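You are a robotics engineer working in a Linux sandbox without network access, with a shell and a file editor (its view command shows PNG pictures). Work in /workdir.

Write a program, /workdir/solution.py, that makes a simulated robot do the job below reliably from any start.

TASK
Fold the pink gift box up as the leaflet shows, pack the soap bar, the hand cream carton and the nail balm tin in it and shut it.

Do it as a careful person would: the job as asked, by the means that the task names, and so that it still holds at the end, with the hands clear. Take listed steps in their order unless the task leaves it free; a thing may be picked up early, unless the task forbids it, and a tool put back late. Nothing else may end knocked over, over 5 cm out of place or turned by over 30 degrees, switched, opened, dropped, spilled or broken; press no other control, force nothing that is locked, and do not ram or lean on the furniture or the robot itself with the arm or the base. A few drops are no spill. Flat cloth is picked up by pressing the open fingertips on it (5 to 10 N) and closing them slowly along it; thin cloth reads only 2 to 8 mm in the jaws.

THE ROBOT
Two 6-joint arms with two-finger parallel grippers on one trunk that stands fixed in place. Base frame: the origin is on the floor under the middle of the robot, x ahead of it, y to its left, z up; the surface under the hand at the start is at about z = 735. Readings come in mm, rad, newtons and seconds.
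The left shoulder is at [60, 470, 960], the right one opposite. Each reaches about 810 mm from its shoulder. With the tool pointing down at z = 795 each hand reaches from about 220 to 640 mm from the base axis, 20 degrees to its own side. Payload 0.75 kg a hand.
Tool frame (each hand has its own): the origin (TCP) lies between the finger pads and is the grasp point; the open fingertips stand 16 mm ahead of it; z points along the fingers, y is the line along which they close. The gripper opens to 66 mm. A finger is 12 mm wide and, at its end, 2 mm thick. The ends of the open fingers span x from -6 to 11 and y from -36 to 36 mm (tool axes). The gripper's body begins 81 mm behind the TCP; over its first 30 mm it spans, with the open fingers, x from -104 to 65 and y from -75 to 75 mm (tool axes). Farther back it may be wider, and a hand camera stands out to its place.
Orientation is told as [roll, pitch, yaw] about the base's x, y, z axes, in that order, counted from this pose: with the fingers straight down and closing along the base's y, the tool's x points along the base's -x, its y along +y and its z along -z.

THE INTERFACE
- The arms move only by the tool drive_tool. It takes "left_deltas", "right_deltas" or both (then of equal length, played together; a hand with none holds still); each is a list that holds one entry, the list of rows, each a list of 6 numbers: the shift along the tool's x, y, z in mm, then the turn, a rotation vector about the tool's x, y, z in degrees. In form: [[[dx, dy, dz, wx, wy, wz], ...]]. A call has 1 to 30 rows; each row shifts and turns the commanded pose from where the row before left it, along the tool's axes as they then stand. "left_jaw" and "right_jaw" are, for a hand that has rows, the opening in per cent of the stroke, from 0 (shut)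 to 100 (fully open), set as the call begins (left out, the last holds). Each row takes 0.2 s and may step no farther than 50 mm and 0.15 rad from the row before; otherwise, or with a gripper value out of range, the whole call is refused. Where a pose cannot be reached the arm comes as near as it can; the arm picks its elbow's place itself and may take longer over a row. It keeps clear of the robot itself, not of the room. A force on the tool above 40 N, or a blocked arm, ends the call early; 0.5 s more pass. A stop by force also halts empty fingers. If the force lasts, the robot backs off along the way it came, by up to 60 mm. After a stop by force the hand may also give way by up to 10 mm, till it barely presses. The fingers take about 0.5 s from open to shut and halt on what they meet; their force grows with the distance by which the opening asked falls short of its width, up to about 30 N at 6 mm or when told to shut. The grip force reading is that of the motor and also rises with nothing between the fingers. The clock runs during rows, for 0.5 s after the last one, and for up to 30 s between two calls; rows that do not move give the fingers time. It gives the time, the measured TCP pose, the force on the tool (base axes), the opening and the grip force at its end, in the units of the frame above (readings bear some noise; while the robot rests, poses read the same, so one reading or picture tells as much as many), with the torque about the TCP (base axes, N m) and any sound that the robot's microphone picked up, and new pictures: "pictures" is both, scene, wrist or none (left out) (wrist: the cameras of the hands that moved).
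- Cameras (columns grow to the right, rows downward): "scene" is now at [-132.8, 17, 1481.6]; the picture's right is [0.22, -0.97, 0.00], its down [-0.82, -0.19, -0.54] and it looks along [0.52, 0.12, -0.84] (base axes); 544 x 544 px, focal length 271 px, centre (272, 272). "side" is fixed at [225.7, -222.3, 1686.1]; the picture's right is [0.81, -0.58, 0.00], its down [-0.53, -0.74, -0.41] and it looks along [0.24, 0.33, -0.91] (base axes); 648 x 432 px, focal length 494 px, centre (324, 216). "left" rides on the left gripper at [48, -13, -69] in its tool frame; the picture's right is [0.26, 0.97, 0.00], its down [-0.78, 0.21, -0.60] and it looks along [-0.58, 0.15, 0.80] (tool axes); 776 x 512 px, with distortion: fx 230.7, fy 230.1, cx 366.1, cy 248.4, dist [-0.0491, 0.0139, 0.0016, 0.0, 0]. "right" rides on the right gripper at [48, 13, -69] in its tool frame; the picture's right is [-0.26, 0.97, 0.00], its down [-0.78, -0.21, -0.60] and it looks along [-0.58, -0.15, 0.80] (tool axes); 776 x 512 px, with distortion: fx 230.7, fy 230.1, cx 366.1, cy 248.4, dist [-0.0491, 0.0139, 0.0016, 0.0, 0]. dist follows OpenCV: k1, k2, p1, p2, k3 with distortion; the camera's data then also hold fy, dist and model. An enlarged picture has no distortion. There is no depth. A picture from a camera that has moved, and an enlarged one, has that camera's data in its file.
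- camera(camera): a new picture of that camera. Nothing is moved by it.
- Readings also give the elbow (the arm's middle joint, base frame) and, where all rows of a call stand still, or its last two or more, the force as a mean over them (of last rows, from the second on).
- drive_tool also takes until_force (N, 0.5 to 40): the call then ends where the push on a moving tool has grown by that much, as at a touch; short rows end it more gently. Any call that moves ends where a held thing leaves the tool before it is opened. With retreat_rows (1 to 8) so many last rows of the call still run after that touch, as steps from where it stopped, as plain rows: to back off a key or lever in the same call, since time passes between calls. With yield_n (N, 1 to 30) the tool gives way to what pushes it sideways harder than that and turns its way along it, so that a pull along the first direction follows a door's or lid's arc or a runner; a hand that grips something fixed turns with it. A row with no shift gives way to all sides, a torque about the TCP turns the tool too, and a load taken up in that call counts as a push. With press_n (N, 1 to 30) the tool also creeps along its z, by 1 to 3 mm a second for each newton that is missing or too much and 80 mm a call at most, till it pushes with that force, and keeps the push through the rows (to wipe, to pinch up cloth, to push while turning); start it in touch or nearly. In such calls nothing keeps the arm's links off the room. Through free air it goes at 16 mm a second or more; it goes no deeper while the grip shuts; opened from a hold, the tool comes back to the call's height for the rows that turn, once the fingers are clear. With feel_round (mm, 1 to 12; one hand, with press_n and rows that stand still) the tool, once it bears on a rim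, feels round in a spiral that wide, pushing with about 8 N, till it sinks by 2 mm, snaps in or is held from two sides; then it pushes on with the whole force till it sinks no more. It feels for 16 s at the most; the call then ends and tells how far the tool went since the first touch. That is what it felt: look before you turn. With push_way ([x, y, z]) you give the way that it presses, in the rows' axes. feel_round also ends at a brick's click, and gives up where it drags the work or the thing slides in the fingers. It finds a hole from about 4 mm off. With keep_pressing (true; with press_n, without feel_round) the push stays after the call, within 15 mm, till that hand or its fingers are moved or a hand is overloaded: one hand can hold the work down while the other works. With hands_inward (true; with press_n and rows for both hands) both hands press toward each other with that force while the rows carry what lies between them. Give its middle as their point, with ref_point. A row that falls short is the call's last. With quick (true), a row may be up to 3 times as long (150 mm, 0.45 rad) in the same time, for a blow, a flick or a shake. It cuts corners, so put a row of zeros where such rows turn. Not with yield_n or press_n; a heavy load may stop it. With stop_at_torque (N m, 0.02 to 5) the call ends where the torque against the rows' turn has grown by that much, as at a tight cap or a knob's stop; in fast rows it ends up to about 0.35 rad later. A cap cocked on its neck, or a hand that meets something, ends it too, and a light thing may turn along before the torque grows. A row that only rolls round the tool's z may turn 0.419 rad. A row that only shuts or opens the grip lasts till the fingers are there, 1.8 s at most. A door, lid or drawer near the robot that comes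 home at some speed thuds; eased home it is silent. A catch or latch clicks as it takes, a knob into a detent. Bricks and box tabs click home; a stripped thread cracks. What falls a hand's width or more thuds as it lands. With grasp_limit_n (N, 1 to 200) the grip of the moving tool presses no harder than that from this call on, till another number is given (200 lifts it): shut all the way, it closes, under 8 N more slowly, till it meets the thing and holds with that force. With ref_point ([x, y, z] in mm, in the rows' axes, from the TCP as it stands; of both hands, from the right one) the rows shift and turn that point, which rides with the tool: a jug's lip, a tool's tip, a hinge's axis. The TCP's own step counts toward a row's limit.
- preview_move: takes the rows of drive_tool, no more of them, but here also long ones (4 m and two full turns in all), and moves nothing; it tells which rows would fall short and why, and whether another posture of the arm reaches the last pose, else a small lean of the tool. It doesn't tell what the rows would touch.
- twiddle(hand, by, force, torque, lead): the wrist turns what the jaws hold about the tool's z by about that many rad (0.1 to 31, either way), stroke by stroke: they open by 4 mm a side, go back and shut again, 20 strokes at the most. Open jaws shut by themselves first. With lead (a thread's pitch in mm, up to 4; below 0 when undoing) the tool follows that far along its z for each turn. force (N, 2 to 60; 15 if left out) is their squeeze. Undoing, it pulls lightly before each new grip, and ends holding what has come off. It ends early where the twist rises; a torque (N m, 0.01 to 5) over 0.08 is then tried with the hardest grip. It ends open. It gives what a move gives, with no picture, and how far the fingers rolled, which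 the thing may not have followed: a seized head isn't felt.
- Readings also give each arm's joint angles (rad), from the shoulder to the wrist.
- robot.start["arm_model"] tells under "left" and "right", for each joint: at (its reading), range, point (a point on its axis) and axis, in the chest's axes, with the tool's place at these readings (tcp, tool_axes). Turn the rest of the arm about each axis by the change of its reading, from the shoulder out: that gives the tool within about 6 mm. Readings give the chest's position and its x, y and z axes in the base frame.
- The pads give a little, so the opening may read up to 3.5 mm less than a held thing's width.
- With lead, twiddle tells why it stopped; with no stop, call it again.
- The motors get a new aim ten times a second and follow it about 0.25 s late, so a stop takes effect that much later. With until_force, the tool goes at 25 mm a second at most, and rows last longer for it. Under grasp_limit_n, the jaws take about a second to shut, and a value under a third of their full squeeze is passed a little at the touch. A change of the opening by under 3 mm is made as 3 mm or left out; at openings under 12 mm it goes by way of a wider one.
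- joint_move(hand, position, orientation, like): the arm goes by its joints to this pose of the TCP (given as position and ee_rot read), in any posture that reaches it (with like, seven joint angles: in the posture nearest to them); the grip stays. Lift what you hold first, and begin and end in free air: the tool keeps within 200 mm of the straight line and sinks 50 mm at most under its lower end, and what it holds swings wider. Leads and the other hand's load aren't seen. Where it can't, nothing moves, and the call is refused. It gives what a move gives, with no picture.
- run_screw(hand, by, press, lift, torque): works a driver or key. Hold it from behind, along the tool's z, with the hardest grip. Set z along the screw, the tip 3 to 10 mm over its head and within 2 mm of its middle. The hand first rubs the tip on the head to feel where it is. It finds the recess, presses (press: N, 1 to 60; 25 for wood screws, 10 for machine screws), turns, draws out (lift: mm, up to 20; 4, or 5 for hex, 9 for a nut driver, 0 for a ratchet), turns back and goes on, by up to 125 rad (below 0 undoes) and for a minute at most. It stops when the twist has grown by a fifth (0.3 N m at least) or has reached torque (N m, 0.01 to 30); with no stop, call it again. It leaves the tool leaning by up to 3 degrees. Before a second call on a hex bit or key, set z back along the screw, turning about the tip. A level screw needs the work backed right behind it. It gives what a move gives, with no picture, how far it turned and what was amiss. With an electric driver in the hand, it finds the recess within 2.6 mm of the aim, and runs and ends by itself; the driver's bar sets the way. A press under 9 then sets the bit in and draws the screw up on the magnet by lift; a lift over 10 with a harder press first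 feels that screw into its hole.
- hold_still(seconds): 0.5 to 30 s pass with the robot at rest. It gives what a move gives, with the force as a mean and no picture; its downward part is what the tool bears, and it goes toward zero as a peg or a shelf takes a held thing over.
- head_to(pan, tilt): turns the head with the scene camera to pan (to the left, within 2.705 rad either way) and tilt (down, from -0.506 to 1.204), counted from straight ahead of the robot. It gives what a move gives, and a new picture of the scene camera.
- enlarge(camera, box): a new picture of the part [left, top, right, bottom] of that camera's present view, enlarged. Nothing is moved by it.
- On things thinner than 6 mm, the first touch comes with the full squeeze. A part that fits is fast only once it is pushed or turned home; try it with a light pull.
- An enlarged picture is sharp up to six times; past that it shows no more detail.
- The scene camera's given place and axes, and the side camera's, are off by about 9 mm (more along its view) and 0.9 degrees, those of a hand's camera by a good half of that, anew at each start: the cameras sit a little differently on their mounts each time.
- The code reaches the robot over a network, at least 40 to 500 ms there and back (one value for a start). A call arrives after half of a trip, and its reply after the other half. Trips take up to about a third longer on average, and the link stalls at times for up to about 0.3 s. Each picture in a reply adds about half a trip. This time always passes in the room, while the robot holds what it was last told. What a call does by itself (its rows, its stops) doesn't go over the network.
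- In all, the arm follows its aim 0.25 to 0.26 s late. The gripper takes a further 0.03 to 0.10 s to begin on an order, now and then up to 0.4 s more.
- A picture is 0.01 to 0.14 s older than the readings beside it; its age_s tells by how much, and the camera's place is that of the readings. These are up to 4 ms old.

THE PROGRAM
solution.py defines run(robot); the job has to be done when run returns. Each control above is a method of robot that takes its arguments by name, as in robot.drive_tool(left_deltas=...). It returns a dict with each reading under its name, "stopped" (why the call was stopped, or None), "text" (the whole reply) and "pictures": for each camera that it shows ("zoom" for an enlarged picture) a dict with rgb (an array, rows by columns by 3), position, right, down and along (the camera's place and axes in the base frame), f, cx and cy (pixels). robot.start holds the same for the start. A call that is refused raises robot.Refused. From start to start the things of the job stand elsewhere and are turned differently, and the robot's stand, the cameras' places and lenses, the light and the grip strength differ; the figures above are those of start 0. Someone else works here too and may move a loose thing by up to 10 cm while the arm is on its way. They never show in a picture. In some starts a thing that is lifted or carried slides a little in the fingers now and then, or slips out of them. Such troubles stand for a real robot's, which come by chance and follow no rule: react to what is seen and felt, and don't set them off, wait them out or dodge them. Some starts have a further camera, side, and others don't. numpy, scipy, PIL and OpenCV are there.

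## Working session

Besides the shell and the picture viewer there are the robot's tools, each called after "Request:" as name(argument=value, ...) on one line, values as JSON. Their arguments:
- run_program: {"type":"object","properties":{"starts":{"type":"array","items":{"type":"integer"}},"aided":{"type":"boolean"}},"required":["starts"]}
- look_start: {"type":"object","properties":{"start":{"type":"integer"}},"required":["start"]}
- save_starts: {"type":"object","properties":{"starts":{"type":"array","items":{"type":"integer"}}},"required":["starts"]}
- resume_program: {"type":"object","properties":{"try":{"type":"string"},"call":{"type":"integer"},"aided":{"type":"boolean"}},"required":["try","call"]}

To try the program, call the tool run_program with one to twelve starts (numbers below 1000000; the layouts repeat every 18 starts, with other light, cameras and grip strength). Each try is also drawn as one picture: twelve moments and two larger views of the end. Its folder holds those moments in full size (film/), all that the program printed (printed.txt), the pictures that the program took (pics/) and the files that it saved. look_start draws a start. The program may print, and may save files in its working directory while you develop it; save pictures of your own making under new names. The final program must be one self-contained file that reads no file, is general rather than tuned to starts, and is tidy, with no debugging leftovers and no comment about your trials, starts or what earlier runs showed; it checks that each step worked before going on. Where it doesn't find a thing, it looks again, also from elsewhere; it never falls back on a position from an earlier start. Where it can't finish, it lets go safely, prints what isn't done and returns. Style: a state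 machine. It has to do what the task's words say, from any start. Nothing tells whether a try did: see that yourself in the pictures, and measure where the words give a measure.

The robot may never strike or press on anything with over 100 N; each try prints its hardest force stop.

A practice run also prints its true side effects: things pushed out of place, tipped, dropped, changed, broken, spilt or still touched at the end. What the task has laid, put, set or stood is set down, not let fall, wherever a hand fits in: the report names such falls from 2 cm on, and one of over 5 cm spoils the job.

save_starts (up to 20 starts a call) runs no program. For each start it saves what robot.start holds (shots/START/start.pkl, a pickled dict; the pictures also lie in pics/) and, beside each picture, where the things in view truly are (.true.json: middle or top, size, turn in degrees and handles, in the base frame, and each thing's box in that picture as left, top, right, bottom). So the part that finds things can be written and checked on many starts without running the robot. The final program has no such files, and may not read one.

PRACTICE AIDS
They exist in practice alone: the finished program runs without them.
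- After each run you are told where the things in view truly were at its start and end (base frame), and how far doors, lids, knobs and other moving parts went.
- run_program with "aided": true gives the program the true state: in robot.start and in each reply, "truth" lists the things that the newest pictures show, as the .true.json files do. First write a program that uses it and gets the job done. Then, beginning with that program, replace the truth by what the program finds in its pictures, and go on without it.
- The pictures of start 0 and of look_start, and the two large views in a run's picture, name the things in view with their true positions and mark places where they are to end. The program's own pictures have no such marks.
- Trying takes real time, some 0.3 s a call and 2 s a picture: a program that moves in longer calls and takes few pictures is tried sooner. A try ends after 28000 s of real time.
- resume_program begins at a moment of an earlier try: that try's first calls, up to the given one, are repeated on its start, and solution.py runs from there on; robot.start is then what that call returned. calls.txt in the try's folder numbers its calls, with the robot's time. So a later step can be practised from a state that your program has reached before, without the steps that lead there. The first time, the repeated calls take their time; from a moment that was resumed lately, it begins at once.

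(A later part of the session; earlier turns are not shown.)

```bash
cd /workdir && ls && ls src dev runs | head -100 && wc -l src/*.py dev/*.py && cat mk.sh
```

```text
__pycache__
dev
mk.sh
pics
runs
sheet.py
shots
solution.py
src
start0
tmp
dev:
devkit.py
e1.py
e10.py
e11.py
e12.py
e13.py
e14.py
e15.py
e16.py
e17.py
e18.py
e2.py
e3.py
e4.py
e5.py
e6.py
e7.py
e8.py
e9.py
fake.py
kin.py
lib0.py
prim.py

runs:
002_start0
003_start0
004_start2
005_start2
005_start5
006_start0
007_start5
008_start2
008_start5
009_start5
010_start5
011_start5
012_start5
013_start5
014_start5
015_start5
016_start5
017_start5
018_start5
019_start5
020_start5
021_start5
022_start5
023_start5

src:
a_base.py
b_arm.py
c_motion.py
d_finger.py
e_box.py
f_plan.py
  125 src/a_base.py
  148 src/b_arm.py
  117 src/c_motion.py
   53 src/d_finger.py
  131 src/e_box.py
  232 src/f_plan.py
  115 dev/devkit.py
   17 dev/e1.py
   19 dev/e10.py
   17 dev/e11.py
   21 dev/e12.py
    4 dev/e13.py
   25 dev/e14.py
   13 dev/e15.py
    6 dev/e16.py
    5 dev/e17.py
    6 dev/e18.py
   16 dev/e2.py
   24 dev/e3.py
   21 dev/e4.py
   24 dev/e5.py
   20 dev/e6.py
   26 dev/e7.py
   19 dev/e8.py
   30 dev/e9.py
   25 dev/fake.py
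   34 dev/kin.py
   51 dev/lib0.py
  256 dev/prim.py
 1600 total
#!/bin/bash
# mk.sh experiment.py [checkpoint.pkl]
cat src/[a-z]_*.py dev/devkit.py dev/prim.py $1 > solution.py
if [ -n "$2" ]; then python3 -c "
import base64,sys,re
f='$2'; n=re.search(r'_(\d+)\.pkl',f).group(1)
print('CK=',base64.b64encode(open(f,'rb').read())); print('CKN=',n); print(f,'call',n,file=sys.stderr)" >> solution.py; fi
python3 -m py_compile solution.py
```

```bash
cd /workdir && cat src/a_base.py src/b_arm.py src/c_motion.py
```

```text
import cv2
import numpy as np
from scipy.ndimage import map_coordinates
from scipy.optimize import least_squares
from scipy.spatial import ConvexHull
from scipy.spatial.distance import cdist
from scipy.spatial.transform import Rotation

TABLE = 735.0
SIDES = ("left", "right")
UP = np.array([0.0, 0.0, 1.0])
TOOL_DOWN = np.diag([-1.0, 1.0, -1.0])


class Trouble(Exception):
    """A step could not be done."""


def vec(*values):
    return np.array(values, float)


def unit(v):
    return np.asarray(v, float) / np.linalg.norm(v, axis=-1, keepdims=True)


def cross(a, b):
    return vec(a[1] * b[2] - a[2] * b[1], a[2] * b[0] - a[0] * b[2], a[0] * b[1] - a[1] * b[0])


def rot(w):
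    return cv2.Rodrigues(np.array(w, float))[0]


def rotvec(R):
    s = 0.5 * vec(R[2, 1] - R[1, 2], R[0, 2] - R[2, 0], R[1, 0] - R[0, 1])
    sine, cosine = np.linalg.norm(s), 0.5 * (np.trace(R) - 1)
    if cosine < -0.9:
        return Rotation.from_matrix(R).as_rotvec()
    return s if sine < 1e-9 else s / sine * np.arctan2(sine, cosine)


def turn(axis, degrees):
    return rot(unit(axis) * np.radians(degrees))


def sind(degrees):
    return np.sin(np.radians(degrees))


def cosd(degrees):
    return np.cos(np.radians(degrees))


class Pose:
    """A rigid placement: position p in mm and rotation R."""

    def __init__(self, p=(0, 0, 0), R=None):
        self.p = np.array(p, float)
        self.R = np.eye(3) if R is None else np.array(R, float)

    def __matmul__(self, other):
        return Pose(self.p + self.R @ other.p, self.R @ other.R)

    def __call__(self, points):
        return np.asarray(points, float) @ self.R.T + self.p

    def inv(self):
        return Pose(-self.R.T @ self.p, self.R.T)

    def shifted(self, shift):
        return Pose(self.p + shift, self.R)

    def nudged(self, twist):
        return Pose(self.p + twist[:3], rot(twist[3:]) @ self.R)

    def twist_to(self, other):
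        return np.r_[other.p - self.p, rotvec(other.R @ self.R.T)]


def pivot(point, axis, degrees):
    """The turn about an axis through a point."""
    R = turn(axis, degrees)
    return Pose(point - R @ point, R)


class View:
    """A picture with its lens and its place (axes: right, down, along)."""

    def __init__(self, picture, pose=None):
        self.rgb = picture["rgb"]
        self.size = self.rgb.shape[1::-1]
        self.focal = vec(picture["f"], picture.get("fy", picture["f"]))
        self.centre = vec(picture["cx"], picture["cy"])
        self.dist = picture.get("dist")
        axes = np.c_[picture["right"], picture["down"], picture["along"]]
        self.pose = pose or Pose(picture["position"], Rotation.from_matrix(axes).as_matrix())
        smooth = cv2.GaussianBlur(self.rgb.astype(np.float32), (0, 0), 0.8)
        self.smooth = smooth
        self.light = smooth.mean(2)
        self.pink = (smooth[..., 0] + smooth[..., 2] - 2 * smooth[..., 1]) / (3 * self.light + 30)

    def project(self, points, pose=None):
        pose = pose or self.pose
        local = (np.asarray(points, float) - pose.p) @ pose.R
        xy = local[..., :2] / np.maximum(local[..., 2:], 1.0)
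        if self.dist is not None:
            k1, k2, p1, p2, _ = self.dist
            x, y = xy[..., 0], xy[..., 1]
            r2 = x * x + y * y
            gain = 1 + k1 * r2 + k2 * r2 * r2
            xy = np.stack([x * gain + 2 * p1 * x * y + p2 * (r2 + 2 * x * x),
                           y * gain + 2 * p2 * x * y + p1 * (r2 + 2 * y * y)], -1)
        return xy * self.focal + self.centre

    def shows(self, points, pose=None, margin=2):
        pose = pose or self.pose
        local = (np.asarray(points, float) - pose.p) @ pose.R
        uv = self.project(points, pose)
        ahead = np.linalg.norm(local, axis=-1) < 2.6 * local[..., 2]
        return ahead & (uv > margin).all(-1) & (uv < np.array(self.size) - margin).all(-1)

    @staticmethod
    def sample(image, uv):
        return map_coordinates(image, [uv[..., 1] - 0.5, uv[..., 0] - 0.5], order=1, mode="nearest")


# ---------------------------------------------------------------- arms

TIP = vec(3.5, 0, 16)
WRIST = vec(0, 0, -100)
FULL_GAP = 66.0
JOINTS = [0, 1, 3, 4, 5, 6]
STIFFNESS = vec(250, 250, 230, 50, 120, 30) * 1000.0
FRICTION_LAG = vec(2.9, 13, 7, 2.5, 3.5, 2.3) / 1000.0
ERROR_SPREAD = np.r_[[0.03] * 6, [8.0] * 3, [0.006] * 3, [0.004] * 4, [0.6] * 3, [0.005] * 3]


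class Arm:
    """Kinematics of one arm, the errors of its readings and the friction lag of its joints."""

    def __init__(self, side, start):
        model = start["arm_model"][side]
        chest = Pose(start["chest position"], np.array(start["chest axes"]).T)
        self.side = side
        self.sign = 1 if side == "left" else -1
        self.zero = np.array(model["at"])[JOINTS]
        self.limits = np.array(model["range"])[JOINTS]
        self.pivots = chest(np.array(model["point"])[JOINTS])
        self.axes = unit(np.array(model["axis"])[JOINTS] @ chest.R.T)
        self.tool = chest @ Pose(model["tcp"], Rotation.from_matrix(np.array(model["tool_axes"]).T).as_matrix())
        self.errors = np.zeros(len(ERROR_SPREAD))
        self.mount = None
        self.sightings = []
        self.droop = np.zeros(6)
        self.jaw = FULL_GAP
        self.read(start)
        self.rebase(self.reading)

    def read(self, reply):
        self.q = np.array(reply[self.side + "_joint angles"])[JOINTS]
        R = Rotation.from_euler("xyz", reply[self.side + "_ee_rot"]).as_matrix() @ TOOL_DOWN
        self.reading = Pose(reply[self.side + "_position"], R)
        self.gap = reply[self.side + "_finger_gap"]
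        self.force = np.array(reply[self.side + "_wrist_force"])

    def rebase(self, aim):
        """Takes note of the pose from which the next rows count."""
        self.aim = aim
        self.q_goal = self.q.copy()
        self.heading = np.zeros(6)
        self.push = np.zeros(3)

    def frames(self, q):
        R, t = np.eye(3), np.zeros(3)
        pivots, axes = np.empty((6, 3)), np.empty((6, 3))
        for i in range(6):
            pivots[i], axes[i] = R @ self.pivots[i] + t, R @ self.axes[i]
            step = rot(self.axes[i] * (q[i] - self.zero[i]))
            t = t + R @ (self.pivots[i] - step @ self.pivots[i])
            R = R @ step
        return Pose(t, R) @ self.tool, pivots, axes

    def jacobian(self, q):
        pose, pivots, axes = self.frames(q)
        return pose, np.vstack([np.cross(axes, pose.p - pivots).T, axes.T])

    def true_pose(self, q=None, errors=None):
        """Where the tool is at these joint readings, after offsets, sag and the stand's shift."""
        q = self.q if q is None else q
        errors = self.errors if errors is None else errors
        _, pivots, axes = self.frames(q)
        weight_at = pivots[5] * 0.9 + 0.1 * self.frames(q)[0].p
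        levers = np.cross(weight_at - pivots[1:5], -UP)
        sag = (levers * axes[1:5]).sum(1) / vec(150, 150, 50, 50)
        pose = self.frames(q + errors[:6] + np.r_[0, errors[12:16] * sag, 0])[0]
        stand = rot(errors[9:12])
        return Pose(self.pivots[1] + errors[6:9] + stand @ (pose.p - self.pivots[1]), stand @ pose.R)

    def camera_pose(self, q=None, errors=None):
        errors = self.errors if errors is None else errors
        return self.true_pose(q, errors) @ self.mount.nudged(errors[16:])

    def solve(self, goal, q, true=True):
        """Joint readings for a pose, and by how many mm they miss it."""
        weights = vec(1, 1, 1, 200, 200, 200)
        q = np.array(q, float)
        for _ in range(40):
            pose, J = self.jacobian(q)
            miss = (self.true_pose(q) if true else pose).twist_to(goal) * weights
            if np.abs(miss).max() < 0.03:
                break
            J = J * weights[:, None]
            step = np.linalg.solve(J.T @ J + 4 * np.eye(6), J.T @ miss)
            q = np.clip(q + step * min(1, 0.4 / np.abs(step).max()), self.limits[:, 0], self.limits[:, 1])
        return q, np.linalg.norm(miss)

    def postures(self, p, R):
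        """Closed form for many true poses: readings for both bends of the wrist, the wrist's distance, the elbow."""
        upper, fore = self.pivots[2] - self.pivots[1], self.pivots[4] - self.pivots[2]
        a, b = np.linalg.norm(upper), np.linalg.norm(fore)
        bearing0, upper0, fore0 = np.arctan2(upper[1], upper[0]), np.arcsin(upper[2] / a), np.arcsin(fore[2] / b)
        stand = rot(self.errors[9:12])
        R = stand.T @ R
        d = (p - self.pivots[1] - self.errors[6:9]) @ stand - np.linalg.norm(self.tool.p - self.pivots[4]) * R[..., 2]
        span = np.linalg.norm(d, axis=-1)
        bearing, rise = np.arctan2(d[..., 1], d[..., 0]), np.arcsin(d[..., 2] / span)
        upper = rise + np.arccos(np.clip((a * a + span ** 2 - b * b) / (2 * a * span), -1, 1))
        fore = rise - np.arccos(np.clip((b * b + span ** 2 - a * a) / (2 * b * span), -1, 1))

        def forearm(bearing, rise):
            ahead = np.stack([np.cos(bearing) * np.cos(rise), np.sin(bearing) * np.cos(rise), np.sin(rise)], -1)
            left = np.stack([-np.sin(bearing), np.cos(bearing), 0 * bearing], -1)
            return np.stack([ahead, left, np.cross(ahead, left)], -2)
        straight = forearm(bearing0, fore0) @ self.frames(np.r_[self.zero[:3], 0, 0, 0])[0].R
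        M = forearm(bearing, fore) @ R @ straight.T
        q = np.stack([self.zero[0] - self.sign * (bearing - bearing0), self.zero[1] - (upper - upper0),
                      self.zero[2] - (fore - upper) + (fore0 - upper0),
                      -self.sign * np.arctan2(M[..., 1, 0], -M[..., 2, 0]), np.arccos(np.clip(M[..., 0, 0], -1, 1)),
                      -self.sign * np.arctan2(M[..., 0, 1], M[..., 0, 2])], -1)
        q = np.stack([q, q * vec(1, 1, 1, 1, -1, 1) + vec(0, 0, 0, np.pi, 0, np.pi)]) - self.errors[:6]
        elbow = self.pivots[1] + a * forearm(bearing, upper)[..., 0, :]
        return (q + np.pi) % (2 * np.pi) - np.pi, span, elbow

    def calibrate(self):
        """Fits the errors to the camera poses that were measured against the flat blank."""
        def misfit(x):
            errors = x * ERROR_SPREAD
            parts = [weight @ self.camera_pose(q, errors).twist_to(pose) for q, pose, weight in self.sightings]
            return np.concatenate(parts + [x])
        fit = least_squares(misfit, self.errors / ERROR_SPREAD, loss="soft_l1", f_scale=2.0, max_nfev=12)
        self.errors = fit.x * ERROR_SPREAD
        return np.sqrt((fit.fun[:-len(ERROR_SPREAD)].reshape(-1, 6) ** 2).mean(1))

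    def aims(self, path, pushes):
        """Poses to command, which lead the path by the friction lag and press with the given forces."""
        aims = []
        for q, push in zip(path, pushes):
            moving = np.abs(q - self.q_goal) > 0.0008
            self.heading = np.where(moving, np.sign(q - self.q_goal), self.heading)
            self.q_goal = np.where(moving, q, self.q_goal)
            pose, J = self.jacobian(q)
            lag = FRICTION_LAG * vec(1, 0.034 * np.linalg.norm((pose(WRIST) - self.pivots[1])[:2]) / 13, 1, 1, 1, 1)
            torque = J[:3].T @ push + J[3:].T @ cross(pose.R @ TIP, push)
            aims.append(self.frames(q + self.heading * lag + torque / STIFFNESS)[0].nudged(self.droop))
        self.q_goal, self.push = np.array(path[-1]), np.array(pushes[-1], float)
        return aims

    def learn_droop(self, gain):
        """After a free move: takes up a share of what the tool still misses."""
        miss = self.frames(self.q)[0].twist_to(self.frames(self.q_goal)[0])
        if np.linalg.norm(miss[:3]) < 20:
            self.droop += gain * miss * vec(1, 1, 1, 0.5, 0.5, 0.5)


# ---------------------------------------------------------------- motion

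JOINT_PACE = vec(1.6, 1.6, 1.3, 0.8, 0.8, 0.8)


def tool_pose(point, R, at=TIP):
    """The tool pose that puts the tool's point `at` on `point`."""
    return Pose(np.asarray(point, float) - R @ at, R)


class Motion:
    """Turns paths of true tool poses into the robot's rows."""

    def __init__(self, robot):
        self.robot = robot
        self.arms = {side: Arm(side, robot.start) for side in SIDES}
        self.reply = robot.start

    def note(self, reply):
        self.reply = reply
        for arm in self.arms.values():
            arm.read(reply)
        return reply

    def line(self, arm, poses, speed, q=None):
        """Joint readings along straight pieces through the poses, `speed` mm a row at the fingertips."""
        q = arm.q_goal if q is None else q
        here, path = arm.true_pose(q), []
        for goal in poses:
            start, end, w = here(TIP), goal(TIP), rotvec(goal.R @ here.R.T)
            count = int(max(1, np.ceil(np.linalg.norm(end - start) / speed), np.ceil(np.linalg.norm(w) * 200 / max(speed, 10))))
            for share in np.arange(1, count + 1) / count:
                q, miss = arm.solve(tool_pose(start + (end - start) * share, rot(w * share) @ here.R), q)
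                if miss > 3:
                    raise Trouble(f"the {arm.side} hand can't reach {np.round(end)}")
                path.append(q)
            here = goal
        return path

    def play(self, paths, pushes=None, jaws=None, rest=1, free=False, **options):
        """Runs joint paths of one or both arms together; pushes are forces in N, one or one a row."""
        pushes, jaws = pushes or {}, jaws or {}
        paths = {**{arm: [] for arm in jaws}, **paths}
        count = max(1, max(map(len, paths.values())), *(len(np.atleast_2d(p)) for p in pushes.values())) + rest
        aims = {}
        for arm, path in paths.items():
            path = list(path) + [path[-1] if len(path) else arm.q_goal] * (count - len(path))
            push = np.atleast_2d(pushes.get(arm, arm.push))
            aims[arm] = arm.aims(path, np.vstack([push, np.repeat(push[-1:], count - len(push), 0)]))
        rows = {arm: [] for arm in paths}
        for i in range(count):
            steps = {arm: arm.aim.twist_to(aims[arm][i]) for arm in paths}
            parts = 1 + int(max(max(np.linalg.norm(s[:3]) / 48, np.linalg.norm(s[3:]) / 0.145) for s in steps.values()))
            for arm, step in steps.items():
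                for _ in range(parts):
                    back = arm.aim.R.T
                    rows[arm].append(np.r_[back @ step[:3] / parts, np.degrees(back @ step[3:]) / parts].tolist())
                    arm.aim = arm.aim.nudged(step / parts)
        for first in range(0, len(next(iter(rows.values()))), 30):
            call = {arm.side + "_deltas": [rows[arm][first:first + 30]] for arm in paths}
            for arm, gap in jaws.items():
                call[arm.side + "_jaw"] = float(np.clip(100 * gap / FULL_GAP, 0, 100))
                arm.jaw = gap
            reply = self.note(self.robot.drive_tool(**call, **options))
            if reply["stopped"] or "out of reach" in reply["text"]:
                print("HALT", reply["stopped"], [l for l in reply["text"].split("\n") if "reach" in l])
                for arm in paths:
                    arm.rebase(arm.reading)
                return False
        for arm in paths:
            if free and not arm.push.any():
                arm.learn_droop(0.5)
        return True

    def move(self, arm, *poses, speed=20, push=None, jaw=None, rest=1, free=False, **options):
        path = self.line(arm, poses, speed)
        if free and path and speed > 8:
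            last = path[-2] if len(path) > 1 else arm.q_goal
            path[-1:] = [last + (path[-1] - last) * share for share in (0.55, 0.85, 1.0)]
        return self.play({arm: path}, None if push is None else {arm: push}, None if jaw is None else {arm: jaw},
                         rest, free, **options)

    def swing(self, goals, jaws=None):
        """Moves by the joints, which passes the wrist's awkward postures smoothly."""
        paths = {}
        for arm, q in goals.items():
            count = int(np.abs((q - arm.q_goal) * JOINT_PACE).max() / 0.075) + 3
            shares = 0.5 - 0.5 * np.cos(np.pi * np.arange(1, count + 1) / count)
            paths[arm] = [arm.q_goal + (q - arm.q_goal) * share for share in shares]
        return self.play(paths, {arm: np.zeros(3) for arm in goals}, jaws, free=True)

    def settle(self, arm, goal, within=1.2, tries=4):
        """Corrects a free hand until its fingertips read close to the goal."""
        q = arm.solve(goal, arm.q)[0]
        for _ in range(tries):
            if np.linalg.norm(arm.true_pose()(TIP) - goal(TIP)) < within:
                break
            arm.q_goal = arm.q.copy()
            self.play({arm: [(q + arm.q) / 2, q]}, free=True)
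        return np.linalg.norm(arm.true_pose()(TIP) - goal(TIP))

    def posture(self, arm, goal):
        """Joint readings for a pose with the elbow up and the wrist bent down, or None."""
        reach = goal(vec(0, 0, -200)) - arm.pivots[1]
        q = vec(0, 0.4, 1.6, 0, 1.0, 0)
        q[0] = -arm.sign * np.arctan2(reach[1], reach[0])
        roll = rotvec(arm.frames(q)[0].R.T @ rot(self.lean(arm.frames(q)[0].R[:, 2], goal.R[:, 2])).T @ goal.R)[2]
        q[5] = np.clip(roll * (arm.frames(q)[2][5] @ arm.frames(q)[0].R[:, 2]), -3.0, 3.0)
        q, miss = arm.solve(goal, q)
        return q if miss < 0.5 else None

    @staticmethod
    def lean(a, b):
        axis = cross(a, b)
        return axis / max(np.linalg.norm(axis), 1e-9) * np.arccos(np.clip(a @ b, -1, 1))
```

```bash
cd /workdir && cat src/d_finger.py src/e_box.py src/f_plan.py
```

```text
# ---------------------------------------------------------------- fingers in the hand cameras

def finger_corners(finger, gap=FULL_GAP, length=34.0):
    """Corners of the last `length` mm of a finger (+1 or -1) in the tool frame, the tip's four first."""
    tip = [(x, y, 0) for y in (-0.42, 1.29) for x in (-1.37, 8.33)]
    flare = [(-0.35, 0.095), (0.24, 0.095), (-0.377, 0.43), (0.206, 0.43)]
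    root = [(x + dx * length, y + dy * length, -length) for (x, y, _), (dx, dy) in zip(tip, flare)]
    return (np.array(tip + root) + (0, gap / 2, 16)) * (1, finger, 1)


def steepest(profile, offsets):
    """Per row: the height and the interpolated place of the profile's peak."""
    best = profile.argmax(1)
    rows, k = np.arange(len(best)), np.clip(best, 1, profile.shape[1] - 2)
    before, peak, after = profile[rows, k - 1], profile[rows, k], profile[rows, k + 1]
    fine = np.clip(0.5 * (before - after) / np.minimum(before - 2 * peak + after, -1e-9), -1, 1)
    return np.where(best == k, peak, 0), offsets[k] + fine * (offsets[1] - offsets[0])


def find_mount(picture, sign):
    """The hand camera's pose in the tool frame, from the outline of the open fingers."""
    along = unit(vec(-0.5778, 0.153 * sign, 0.8017))
    right = unit(cross(cross(along, vec(0.256 * sign, 0.9667, 0)), along))
    nominal = Pose((47.5, -12.6 * sign, -69.4), np.c_[right, cross(along, right), along])
    view, x = View(picture, nominal), np.zeros(6)
    for radius in (36, 24, 12, 6, 3, 3):
        pose, points, normals = nominal.nudged(x), [], []
        for corners in (finger_corners(1), finger_corners(-1)):
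            uv = view.project(corners, pose)
            hull = ConvexHull(uv).vertices
            for a, b in zip(hull, np.roll(hull, -1)):
                length = np.linalg.norm(uv[b] - uv[a])
                if min(a, b) < 4 and length > 5:
                    for share in np.linspace(2 / length, 1 - 2 / length, int(min(12, length / 2.5))):
                        points.append(corners[a] + (corners[b] - corners[a]) * share)
                        normals.append((uv[b] - uv[a])[::-1] * (1, -1) / length)
        points, normals = np.array(points), np.array(normals)
        offsets = np.arange(-radius - 3, radius + 3.1, 0.5)
        uv = view.project(points, pose)
        light = view.sample(view.light, uv[:, None] + offsets[:, None] * normals[:, None])
        rise, shift = steepest((light[:, 8:-4] - light[:, 4:-8]) * (light[:, :-12] < 100), offsets[6:-6])
        seen = rise > 20
        edges = uv + shift[:, None] * normals

        def misfit(x):
            across = ((view.project(points, nominal.nudged(x)) - edges) * normals).sum(1)
            return np.r_[across[seen], x[:3] / 10, x[3:] / 0.015]
        fit = least_squares(misfit, x, loss="soft_l1" if radius > 6 else "cauchy", f_scale=max(0.5, radius / 8),
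                            x_scale=[1, 1, 1, 0.005, 0.005, 0.005])
        x = fit.x
    return nominal.nudged(x), (np.abs(fit.fun[:-6]) < 0.7).sum() / len(points)


# ---------------------------------------------------------------- the blank
# Box frame: origin on the table under the floor's middle, x to the right, y toward the lid.

CARD = 1.5
HALF_X, HALF_Y, HEIGHT = 86.0, 59.5, 52.0


def both_halves(half):
    return half + [(-x, y) for x, y in reversed(half)]


def make_panels():
    """name: (parent, a point of the hinge, the hinge's axis, outline in the flat blank)."""
    panels = {
        "floor": (None, None, None, both_halves([(86, -59.5), (86, 59.5)])),
        "front": ("floor", (0, -59.5), (-1, 0), both_halves([(86, -111.5), (86, -59.5)])),
        "rim": ("front", (0, -111.5), (-1, 0), both_halves([(84.4, -116.2), (84.4, -111.5)])),
        "inner": ("rim", (0, -116.2), (-1, 0), both_halves([(31, -167.1), (33, -169.2), (63, -169.2), (65, -167.1),
                                                             (82, -167.1), (84.4, -116.2)])),
        "back": ("floor", (0, 59.5), (1, 0), both_halves([(86, 59.5), (86, 111.5)])),
        "lid": ("back", (0, 111.5), (1, 0), both_halves([(82.6, 111.5), (82.6, 224)])),
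        "flap": ("lid", (0, 224), (1, 0), both_halves([(78.5, 224), (66.6, 269.3)])),
    }
    for side, s in (("left", -1), ("right", 1)):
        def mirrored(outline, sy=1):
            return [(s * x, sy * y) for x, y in outline][::s * sy]
        ear = [(88, 57.2), (137.2, 57.2), (137.3, 96.2), (127.3, 116.4), (88, 116.4)]
        wing = [(82.6, 117.2), (92.5, 119.9), (100.4, 125.2), (107.6, 132.9), (115.9, 144.4), (127.6, 167.3),
                (127.6, 203), (82.6, 220.5)]
        wall = [(86, -57.2), (138.5, -57.2), (138.5, 57.2), (86, 57.2)]
        panels[side] = ("floor", (s * 86, 0), (0, -s), mirrored(wall))
        panels[side + " front ear"] = (side, (0, -57.2), (-1, 0), mirrored(ear, -1))
        panels[side + " back ear"] = (side, (0, 57.2), (1, 0), mirrored(ear))
        panels[side + " wing"] = ("lid", (s * 82.6, 0), (0, -s), mirrored(wing))
    return panels


PANELS = make_panels()
OUTLINE = np.array(both_halves([
    (31, -167.1), (33, -169.2), (63, -169.2), (65, -167.1), (82, -167.1), (84.4, -116.6), (88, -116.4),
    (127.3, -116.4), (137.3, -96.2), (137.2, -57), (138.5, -57), (138.5, 57), (137.2, 57), (137.3, 96.2),
    (127.3, 116.4), (88, 116.4), (82.6, 117.2), (92.5, 119.9), (100.4, 125.2), (107.6, 132.9), (115.9, 144.4),
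    (127.6, 167.3), (127.6, 203), (82.6, 220.5), (78.5, 224), (66.6, 269.3)]))


def outline_samples(polygon, step=4.0):
    """Points along a counter-clockwise polygon, clear of its corners, with the edges' directions."""
    points, directions = [], []
    for a, b in zip(polygon, np.roll(polygon, -1, 0)):
        length = np.linalg.norm(b - a)
        if length > 8:
            for share in np.linspace(2.5 / length, 1 - 2.5 / length, max(2, int(length / step))):
                points.append(a + (b - a) * share)
                directions.append((b - a) / length)
    return np.array(points), np.array(directions)


def box_pose(x, y, yaw):
    return Pose((x, y, TABLE), turn(UP, yaw))


def panel_points(outline):
    """Points on a panel: close together along its rim, wider apart inside."""
    outline = np.array(outline, float)
    rim = [a + (b - a) * share for a, b in zip(outline, np.roll(outline, -1, 0))
           for share in np.arange(0, 1, 4 / max(4, np.linalg.norm(b - a)))]
    (x0, y0), (x1, y1) = outline.min(0), outline.max(0)
    inside = [(x, y) for x in np.arange(x0 + 5, x1, 9) for y in np.arange(y0 + 5, y1, 9)
              if cv2.pointPolygonTest(outline.astype(np.float32), (x, y), True) > 2]
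    return np.c_[rim + inside, np.zeros(len(rim + inside))]


PANEL_POINTS = {name: panel_points(panel[3]) for name, panel in PANELS.items()}


class Carton:
    """The box: its place and the angle of each crease, from 0 (flat) to 90 degrees (folded)."""

    def __init__(self, pose, angles=None):
        self.pose = pose
        self.angles = dict(angles or dict.fromkeys(PANELS, 0.0))

    def bent(self, changes):
        return Carton(self.pose, {**self.angles, **changes})

    def frame(self, name):
        """Takes a panel's points of the flat blank to where they are now."""
        parent, point, axis, _ = PANELS[name]
        if parent is None:
            return self.pose @ Pose(UP * CARD / 2)
        return self.frame(parent) @ pivot(vec(*point, 0), vec(*axis, 0), self.angles[name])

    def swing(self, name, degrees):
        """The motion of a panel whose crease turns by so much."""
        parent, point, axis, _ = PANELS[name]
        frame = self.frame(parent)
        return pivot(frame(vec(*point, 0)), frame.R @ vec(*axis, 0), degrees)

    def points(self, names=PANELS):
        return np.vstack([self.frame(name)(PANEL_POINTS[name]) for name in names] + [np.empty((0, 3))])


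def fit_flat(view, box, radii):
    """The camera's pose from the flat blank's outline: pose, weight matrix, number of edge points met."""
    flat, directions = outline_samples(OUTLINE)
    points = box(np.c_[flat, np.full(len(flat), CARD)])
    onward = points + np.c_[directions, np.zeros(len(flat))] @ box.R.T
    x = np.zeros(6)
    for radius in radii:
        pose = view.pose.nudged(x)
        uv = view.project(points, pose)
        normals = unit(view.project(onward, pose) - uv + 1e-9)[:, ::-1] * (-1, 1)
        offsets = np.arange(-radius - 4, radius + 4.1, 0.5)
        lines = uv[:, None] + offsets[:, None] * normals[:, None]
        pink, light = view.sample(view.pink, lines), view.sample(view.light, lines)
        drop = (pink[:, 4:-12] + pink[:, 6:-10] - pink[:, 10:-6] - pink[:, 12:-4]) / 2
        drop[(light[:, 16:] < 80) | (light[:, :-16] < 80)] = 0
        strength, shift = steepest(drop, offsets[8:-8])
        seen = (strength > 0.025) & view.shows(points, pose, radius + 4)
        edges = uv + shift[:, None] * normals

        def misfit(x):
            across = ((view.project(points[seen], view.pose.nudged(x)) - edges[seen]) * normals[seen]).sum(1)
            return np.r_[across, x[:3] / 30, x[3:] / 0.1]
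        fit = least_squares(misfit, x, loss="soft_l1" if radius > 6 else "cauchy", f_scale=max(0.5, radius / 8),
                            x_scale=[1, 1, 1, 0.005, 0.005, 0.005])
        x = fit.x
    spread = 0.25 * np.linalg.inv(fit.jac.T @ fit.jac) + np.diag([0.3] * 3 + [0.001] * 3) ** 2
    return view.pose.nudged(x), np.linalg.cholesky(np.linalg.inv(spread)).T, int((np.abs(fit.fun[:-6]) < 1).sum())


# ---------------------------------------------------------------- clearance and the choice of postures

class Solid:
    """A convex body."""

    def __init__(self, corners):
        self.corners = np.array(corners, float)
        self.planes = np.unique(ConvexHull(self.corners).equations.round(5), axis=0)

    def distance(self, points):
        return (points @ self.planes[:, :3].T + self.planes[:, 3]).max(-1).min(initial=FAR)

    def edge_points(self, step):
        on = np.abs(self.corners @ self.planes[:, :3].T + self.planes[:, 3]) < 0.02
        return np.vstack([np.linspace(a, b, 2 + int(np.linalg.norm(b - a) / step))
                          for i, a in enumerate(self.corners) for j, b in enumerate(self.corners[:i])
                          if (on[i] & on[j]).sum() > 1])


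def block(xs, ys, zs):
    return Solid([(x, y, z) for x in xs for y in ys for z in zs])


FAR = 60.0
FINGER = Solid(np.vstack([finger_corners(1, 0, 65), finger_corners(1, 0, 65)[4:] - (0, 0, 32)]))
BODY = [block((-32, 32), (-76, 76), (-125, -80)), block((-38, 38), (-38, 38), (-235, -80)),
        block((25, 66), (-30, 30), (-105, -62)), block((-118, -30), (-33, 33), (-142, -88))]
BODY_POINTS = np.vstack([part.edge_points(16) for part in BODY])
FINGER_POINTS = FINGER.edge_points(10)
PLATFORM = block((-400, 190), (-620, 620), (TABLE - 50, 843))
FOREARM = 38.0
BALLS = np.array([(3, 1, 6, 12), (3, 4, -16, 18), (0, 10, -44, 26), (3, -1, 6, 12), (3, -4, -16, 18), (0, -10, -44, 26),
                  (0, 52, -100, 34), (0, -52, -100, 34), (0, 0, -100, 44), (45, 0, -84, 35), (-55, 0, -115, 38),
                  (-92, 0, -115, 38), (0, 0, -150, 44), (0, 0, -200, 44)], float)
RADII = np.r_[BALLS[:, 3], [FOREARM] * 6]


def balls(p, R, gap, elbow):
    """The middles of the balls that cover a hand and its forearm, for one pose or for many."""
    spread = np.sign(BALLS[:, 1]) * (np.arange(len(BALLS)) < 6) * np.asarray(gap, float)[..., None] / 2
    hand = p[..., None, :] + (BALLS[:, :3] + spread[..., None] * vec(0, 1, 0)) @ R.swapaxes(-1, -2)
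    wrist = hand[..., -1:, :]
    return np.concatenate([hand, wrist + (elbow[..., None, :] - wrist) * np.linspace(1 / 6, 1, 6)[:, None]], -2)


def apart(many, one):
    """The room between each of many sets of balls and all of some others."""
    one = one.reshape(-1, len(RADII), 3)
    gaps = cdist(many.reshape(-1, 3), one.reshape(-1, 3)) - np.tile(RADII, len(one))
    return (gaps.min(1).reshape(len(many), -1, len(RADII)) - RADII).min((1, 2))


def hand_points(gap):
    finger = FINGER_POINTS + (0, gap / 2, 0)
    return np.vstack([finger, finger * (1, -1, 1), BODY_POINTS])


def hand_distance(pose, gap, points, fingers=True):
    """How far points are from the hand's body and, if asked, from its fingers."""
    local = (points - pose.p) @ pose.R
    local[:, 1] = np.abs(local[:, 1])
    local = local[(np.abs(local - (-25, 0, -110)) < (125, 105, 155)).all(1)]
    distance = min(part.distance(local) for part in BODY)
    return min(distance, FINGER.distance(local - (0, gap / 2, 0))) if fingers else distance


def crowding(room):
    return np.where(room < 8, np.inf, (np.maximum(0, 40 - room) / 16) ** 2)


class Stage:
    """A moment of a planned move: the box as it is then and the panels that the fingers may touch."""

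    def __init__(self, carton, touch=()):
        self.shunned = carton.points([name for name in PANELS if name not in touch])
        self.everything = np.vstack([self.shunned, carton.points(touch)])


class Plan:
    """One way to do a move: an arm with one pose and one gap of the jaws for each stage."""

    def __init__(self, arm, poses, gaps, cost=0.0, **details):
        self.arm, self.poses, self.effort = arm, poses, cost
        self.gaps = np.broadcast_to(gaps, len(poses))
        self.path = self.bulk = self.cost = self.room = None
        self.__dict__.update(details)


class Planner(Motion):
    """Picks postures that reach well and keep clear, and travels between them."""

    def __init__(self, robot):
        super().__init__(robot)
        self.carton = None
        self.fixtures = [PLATFORM]

    def other(self, arm):
        return self.arms["right" if arm.side == "left" else "left"]

    def clearance(self, pose, gap, forearm, stage):
        """The least spare room in mm; the fingers may come closer to the box and the table than the rest."""
        points = pose(hand_points(gap))
        return min(points[-len(BODY_POINTS):, 2].min() - TABLE - 6,
                   min(fixture.distance(points) for fixture in self.fixtures) - 6,
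                   min(fixture.distance(forearm) for fixture in self.fixtures) - FOREARM + 5,
                   hand_distance(pose, gap, stage.shunned) * 2 - 2,
                   hand_distance(pose, gap, stage.everything, False) - 4,
                   cdist(forearm, stage.everything[::6]).min(initial=2 * FAR) - FOREARM)

    def bulk(self, arm, q=None, gap=None):
        pose, pivots, _ = arm.frames((arm.q if q is None else q) + arm.errors[:6])
        return balls(pose.p, pose.R, arm.gap if gap is None else gap, pivots[2])

    def rank(self, plans):
        """Gives each plan its joint path and adds the cost of stretching and of a straight wrist; best first."""
        ranked = []
        for arm in self.arms.values():
            own = [plan for plan in plans if plan.arm is arm]
            if not own:
                continue
            p = np.array([[pose.p for pose in plan.poses] for plan in own])
            R = np.array([[pose.R for pose in plan.poses] for plan in own])
            q, span, elbow = arm.postures(p, R)
            bulks = balls(p, R, np.array([plan.gaps for plan in own]), elbow)
            q = np.unwrap(q, axis=2)
            spare = np.minimum(q - arm.limits[:, 0], arm.limits[:, 1] - q).min((2, 3))
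            bend = np.abs(q[..., 4]).min(2)
            twist = np.abs(np.diff(q[..., 3], axis=2)).sum(2)
            cost = (np.maximum(0, span.max(1) - 540) / 25) ** 2 + (np.maximum(0, 0.65 - bend) / 0.2) ** 2 \
                + 0.6 * twist + 0.25 * np.abs(q[..., 3]).max(2) ** 2 + 0.5 * (q[..., 0, 4] < 0) + np.maximum(0, 0.4 - spare) * 4
            cost[(spare < 0.1) | (bend < 0.22) | (span.max(1) > 594)] = np.inf
            for plan, paths, bulk, costs in zip(own, q.swapaxes(0, 1), bulks, cost.T):
                if np.isfinite(costs.min()):
                    plan.path, plan.bulk, plan.cost = paths[costs.argmin()], bulk, plan.effort + costs.min()
                    ranked.append(plan)
        return sorted(ranked, key=lambda plan: plan.cost)

    def fits(self, plan, stages):
        """Whether a plan keeps clear of the box and the furniture; a tight one costs more."""
        if plan.room is None:
            plan.room = FAR
            for i in np.argsort(-np.abs(np.arange(len(stages)) - len(stages) / 2.1)):
                plan.room = min(plan.room, self.clearance(plan.poses[i], plan.gaps[i], plan.bulk[i, -7:], stages[i]))
                if plan.room < 0:
                    return False
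            plan.cost += (max(0, 14 - plan.room) / 7) ** 2
        return plan.room >= 0

    def best(self, plans, stages, other=None, count=1):
        """The best few plans that keep clear of everything, the other hand's bulk included."""
        plans, found = self.rank(plans), []
        if other is not None and plans:
            for plan, cost in zip(plans, crowding(apart(np.array([plan.bulk for plan in plans]), other))):
                plan.cost += cost
        for plan in sorted(plans, key=lambda plan: plan.cost):
            if plan.cost >= (found[count - 1].cost if len(found) >= count else np.inf):
                break
            if self.fits(plan, stages):
                found = sorted(found + [plan], key=lambda plan: plan.cost)
        return found[:count]

    def choose(self, plans, stages, what, other=None):
        found = self.best(plans, stages, other)
        if not found:
            raise Trouble(f"no hand can get at {what}")
        return found[0]

    def pair(self, works, holds, stages):
        """The best plan of work together with a plan for the other hand to hold the box meanwhile."""
        best = (np.inf, None, None)
        for arm in self.arms.values():
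            own = [hold for hold in holds if hold.arm is not arm]
            if not own:
                continue
            bulks = np.array([hold.bulk[-1] for hold in own])
            for work in (work for work in works if work.arm is arm):
                if work.cost >= best[0]:
                    break
                extra = work.cost + crowding(apart(bulks, work.bulk))
                costs = extra + 0.5 * np.array([hold.cost for hold in own])
                for i in np.argsort(costs):
                    if costs[i] >= best[0]:
                        break
                    if self.fits(own[i], stages) and extra[i] + 0.5 * own[i].cost < best[0]:
                        best = (extra[i] + 0.5 * own[i].cost, work, own[i])
        return best

    def travel(self, arm, q, gap=None, load=0.0):
        """Goes to a posture by the joints, as high as it takes; `load` is how far a held thing stands out."""
        stage, other, widest = Stage(self.carton), self.bulk(self.other(arm)), max(arm.gap, gap or 0)

        def room(q):
            pose = arm.true_pose(q)
            tip = pose(TIP)
            bulk = self.bulk(arm, q, widest)
            spare = min(self.clearance(pose, widest, bulk[-7:], stage), apart(bulk[None], other)[0] - 5, tip[2] - TABLE - 8)
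            if load:
                spare = min(spare, cdist([tip], stage.shunned).min() - load, min(f.distance(tip[None]) for f in self.fixtures) - load)
            return spare

        def raised(q, height):
            return q - vec(0, height / max(300, np.linalg.norm(arm.frames(q)[0].p - arm.pivots[1])), 0, 0, 0, 0)
        start, best = arm.q_goal, (-np.inf, None)
        wanted = min(25, room(start) - 1, room(q) - 1)
        for first, last in ((0, 0), (40, 40), (0, 90), (90, 0), (90, 90), (160, 60), (60, 160), (160, 160), (250, 250)):
            corners = [start, raised(start, first), raised(q, last), q]
            path = np.vstack([np.linspace(a, b, 2 + int(np.abs((b - a) * JOINT_PACE).max() / 0.08))[1:]
                              for a, b in zip(corners, corners[1:]) if (a != b).any()] + [q])
            best = max(best, (min(map(room, path)), path), key=lambda way: way[0])
            if best[0] >= wanted:
                break
        if best[0] < min(wanted, 0) - 3:
            raise Trouble(f"the {arm.side} hand finds no free way")
        return self.glide(arm, best[1], gap)

    def glide(self, arm, path, gap=None):
        """Follows a joint path, starting and ending gently."""
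        path = np.vstack([arm.q_goal, path])
        way = np.r_[0, np.cumsum(np.abs(np.diff(path, axis=0) * JOINT_PACE).max(1) + 1e-9)]
        count = int(way[-1] / 0.085) + 3
        marks = way[-1] * (0.5 - 0.5 * np.cos(np.pi * np.arange(1, count + 1) / count))
        rows = np.stack([np.interp(marks, way, joint) for joint in path.T], 1)
        return self.play({arm: rows}, {arm: np.zeros(3)}, None if gap is None else {arm: gap}, free=True)

    def park(self, arm):
        """Takes a hand out of the way and out of the pictures."""
        q = self.posture(arm, Pose((330, arm.sign * 420, 1000), TOOL_DOWN))
        q[5] = np.clip(arm.q_goal[5], -1.5, 1.5)
        if np.abs(q - arm.q_goal)[:3].max() > 0.1:
            self.travel(arm, q)
```

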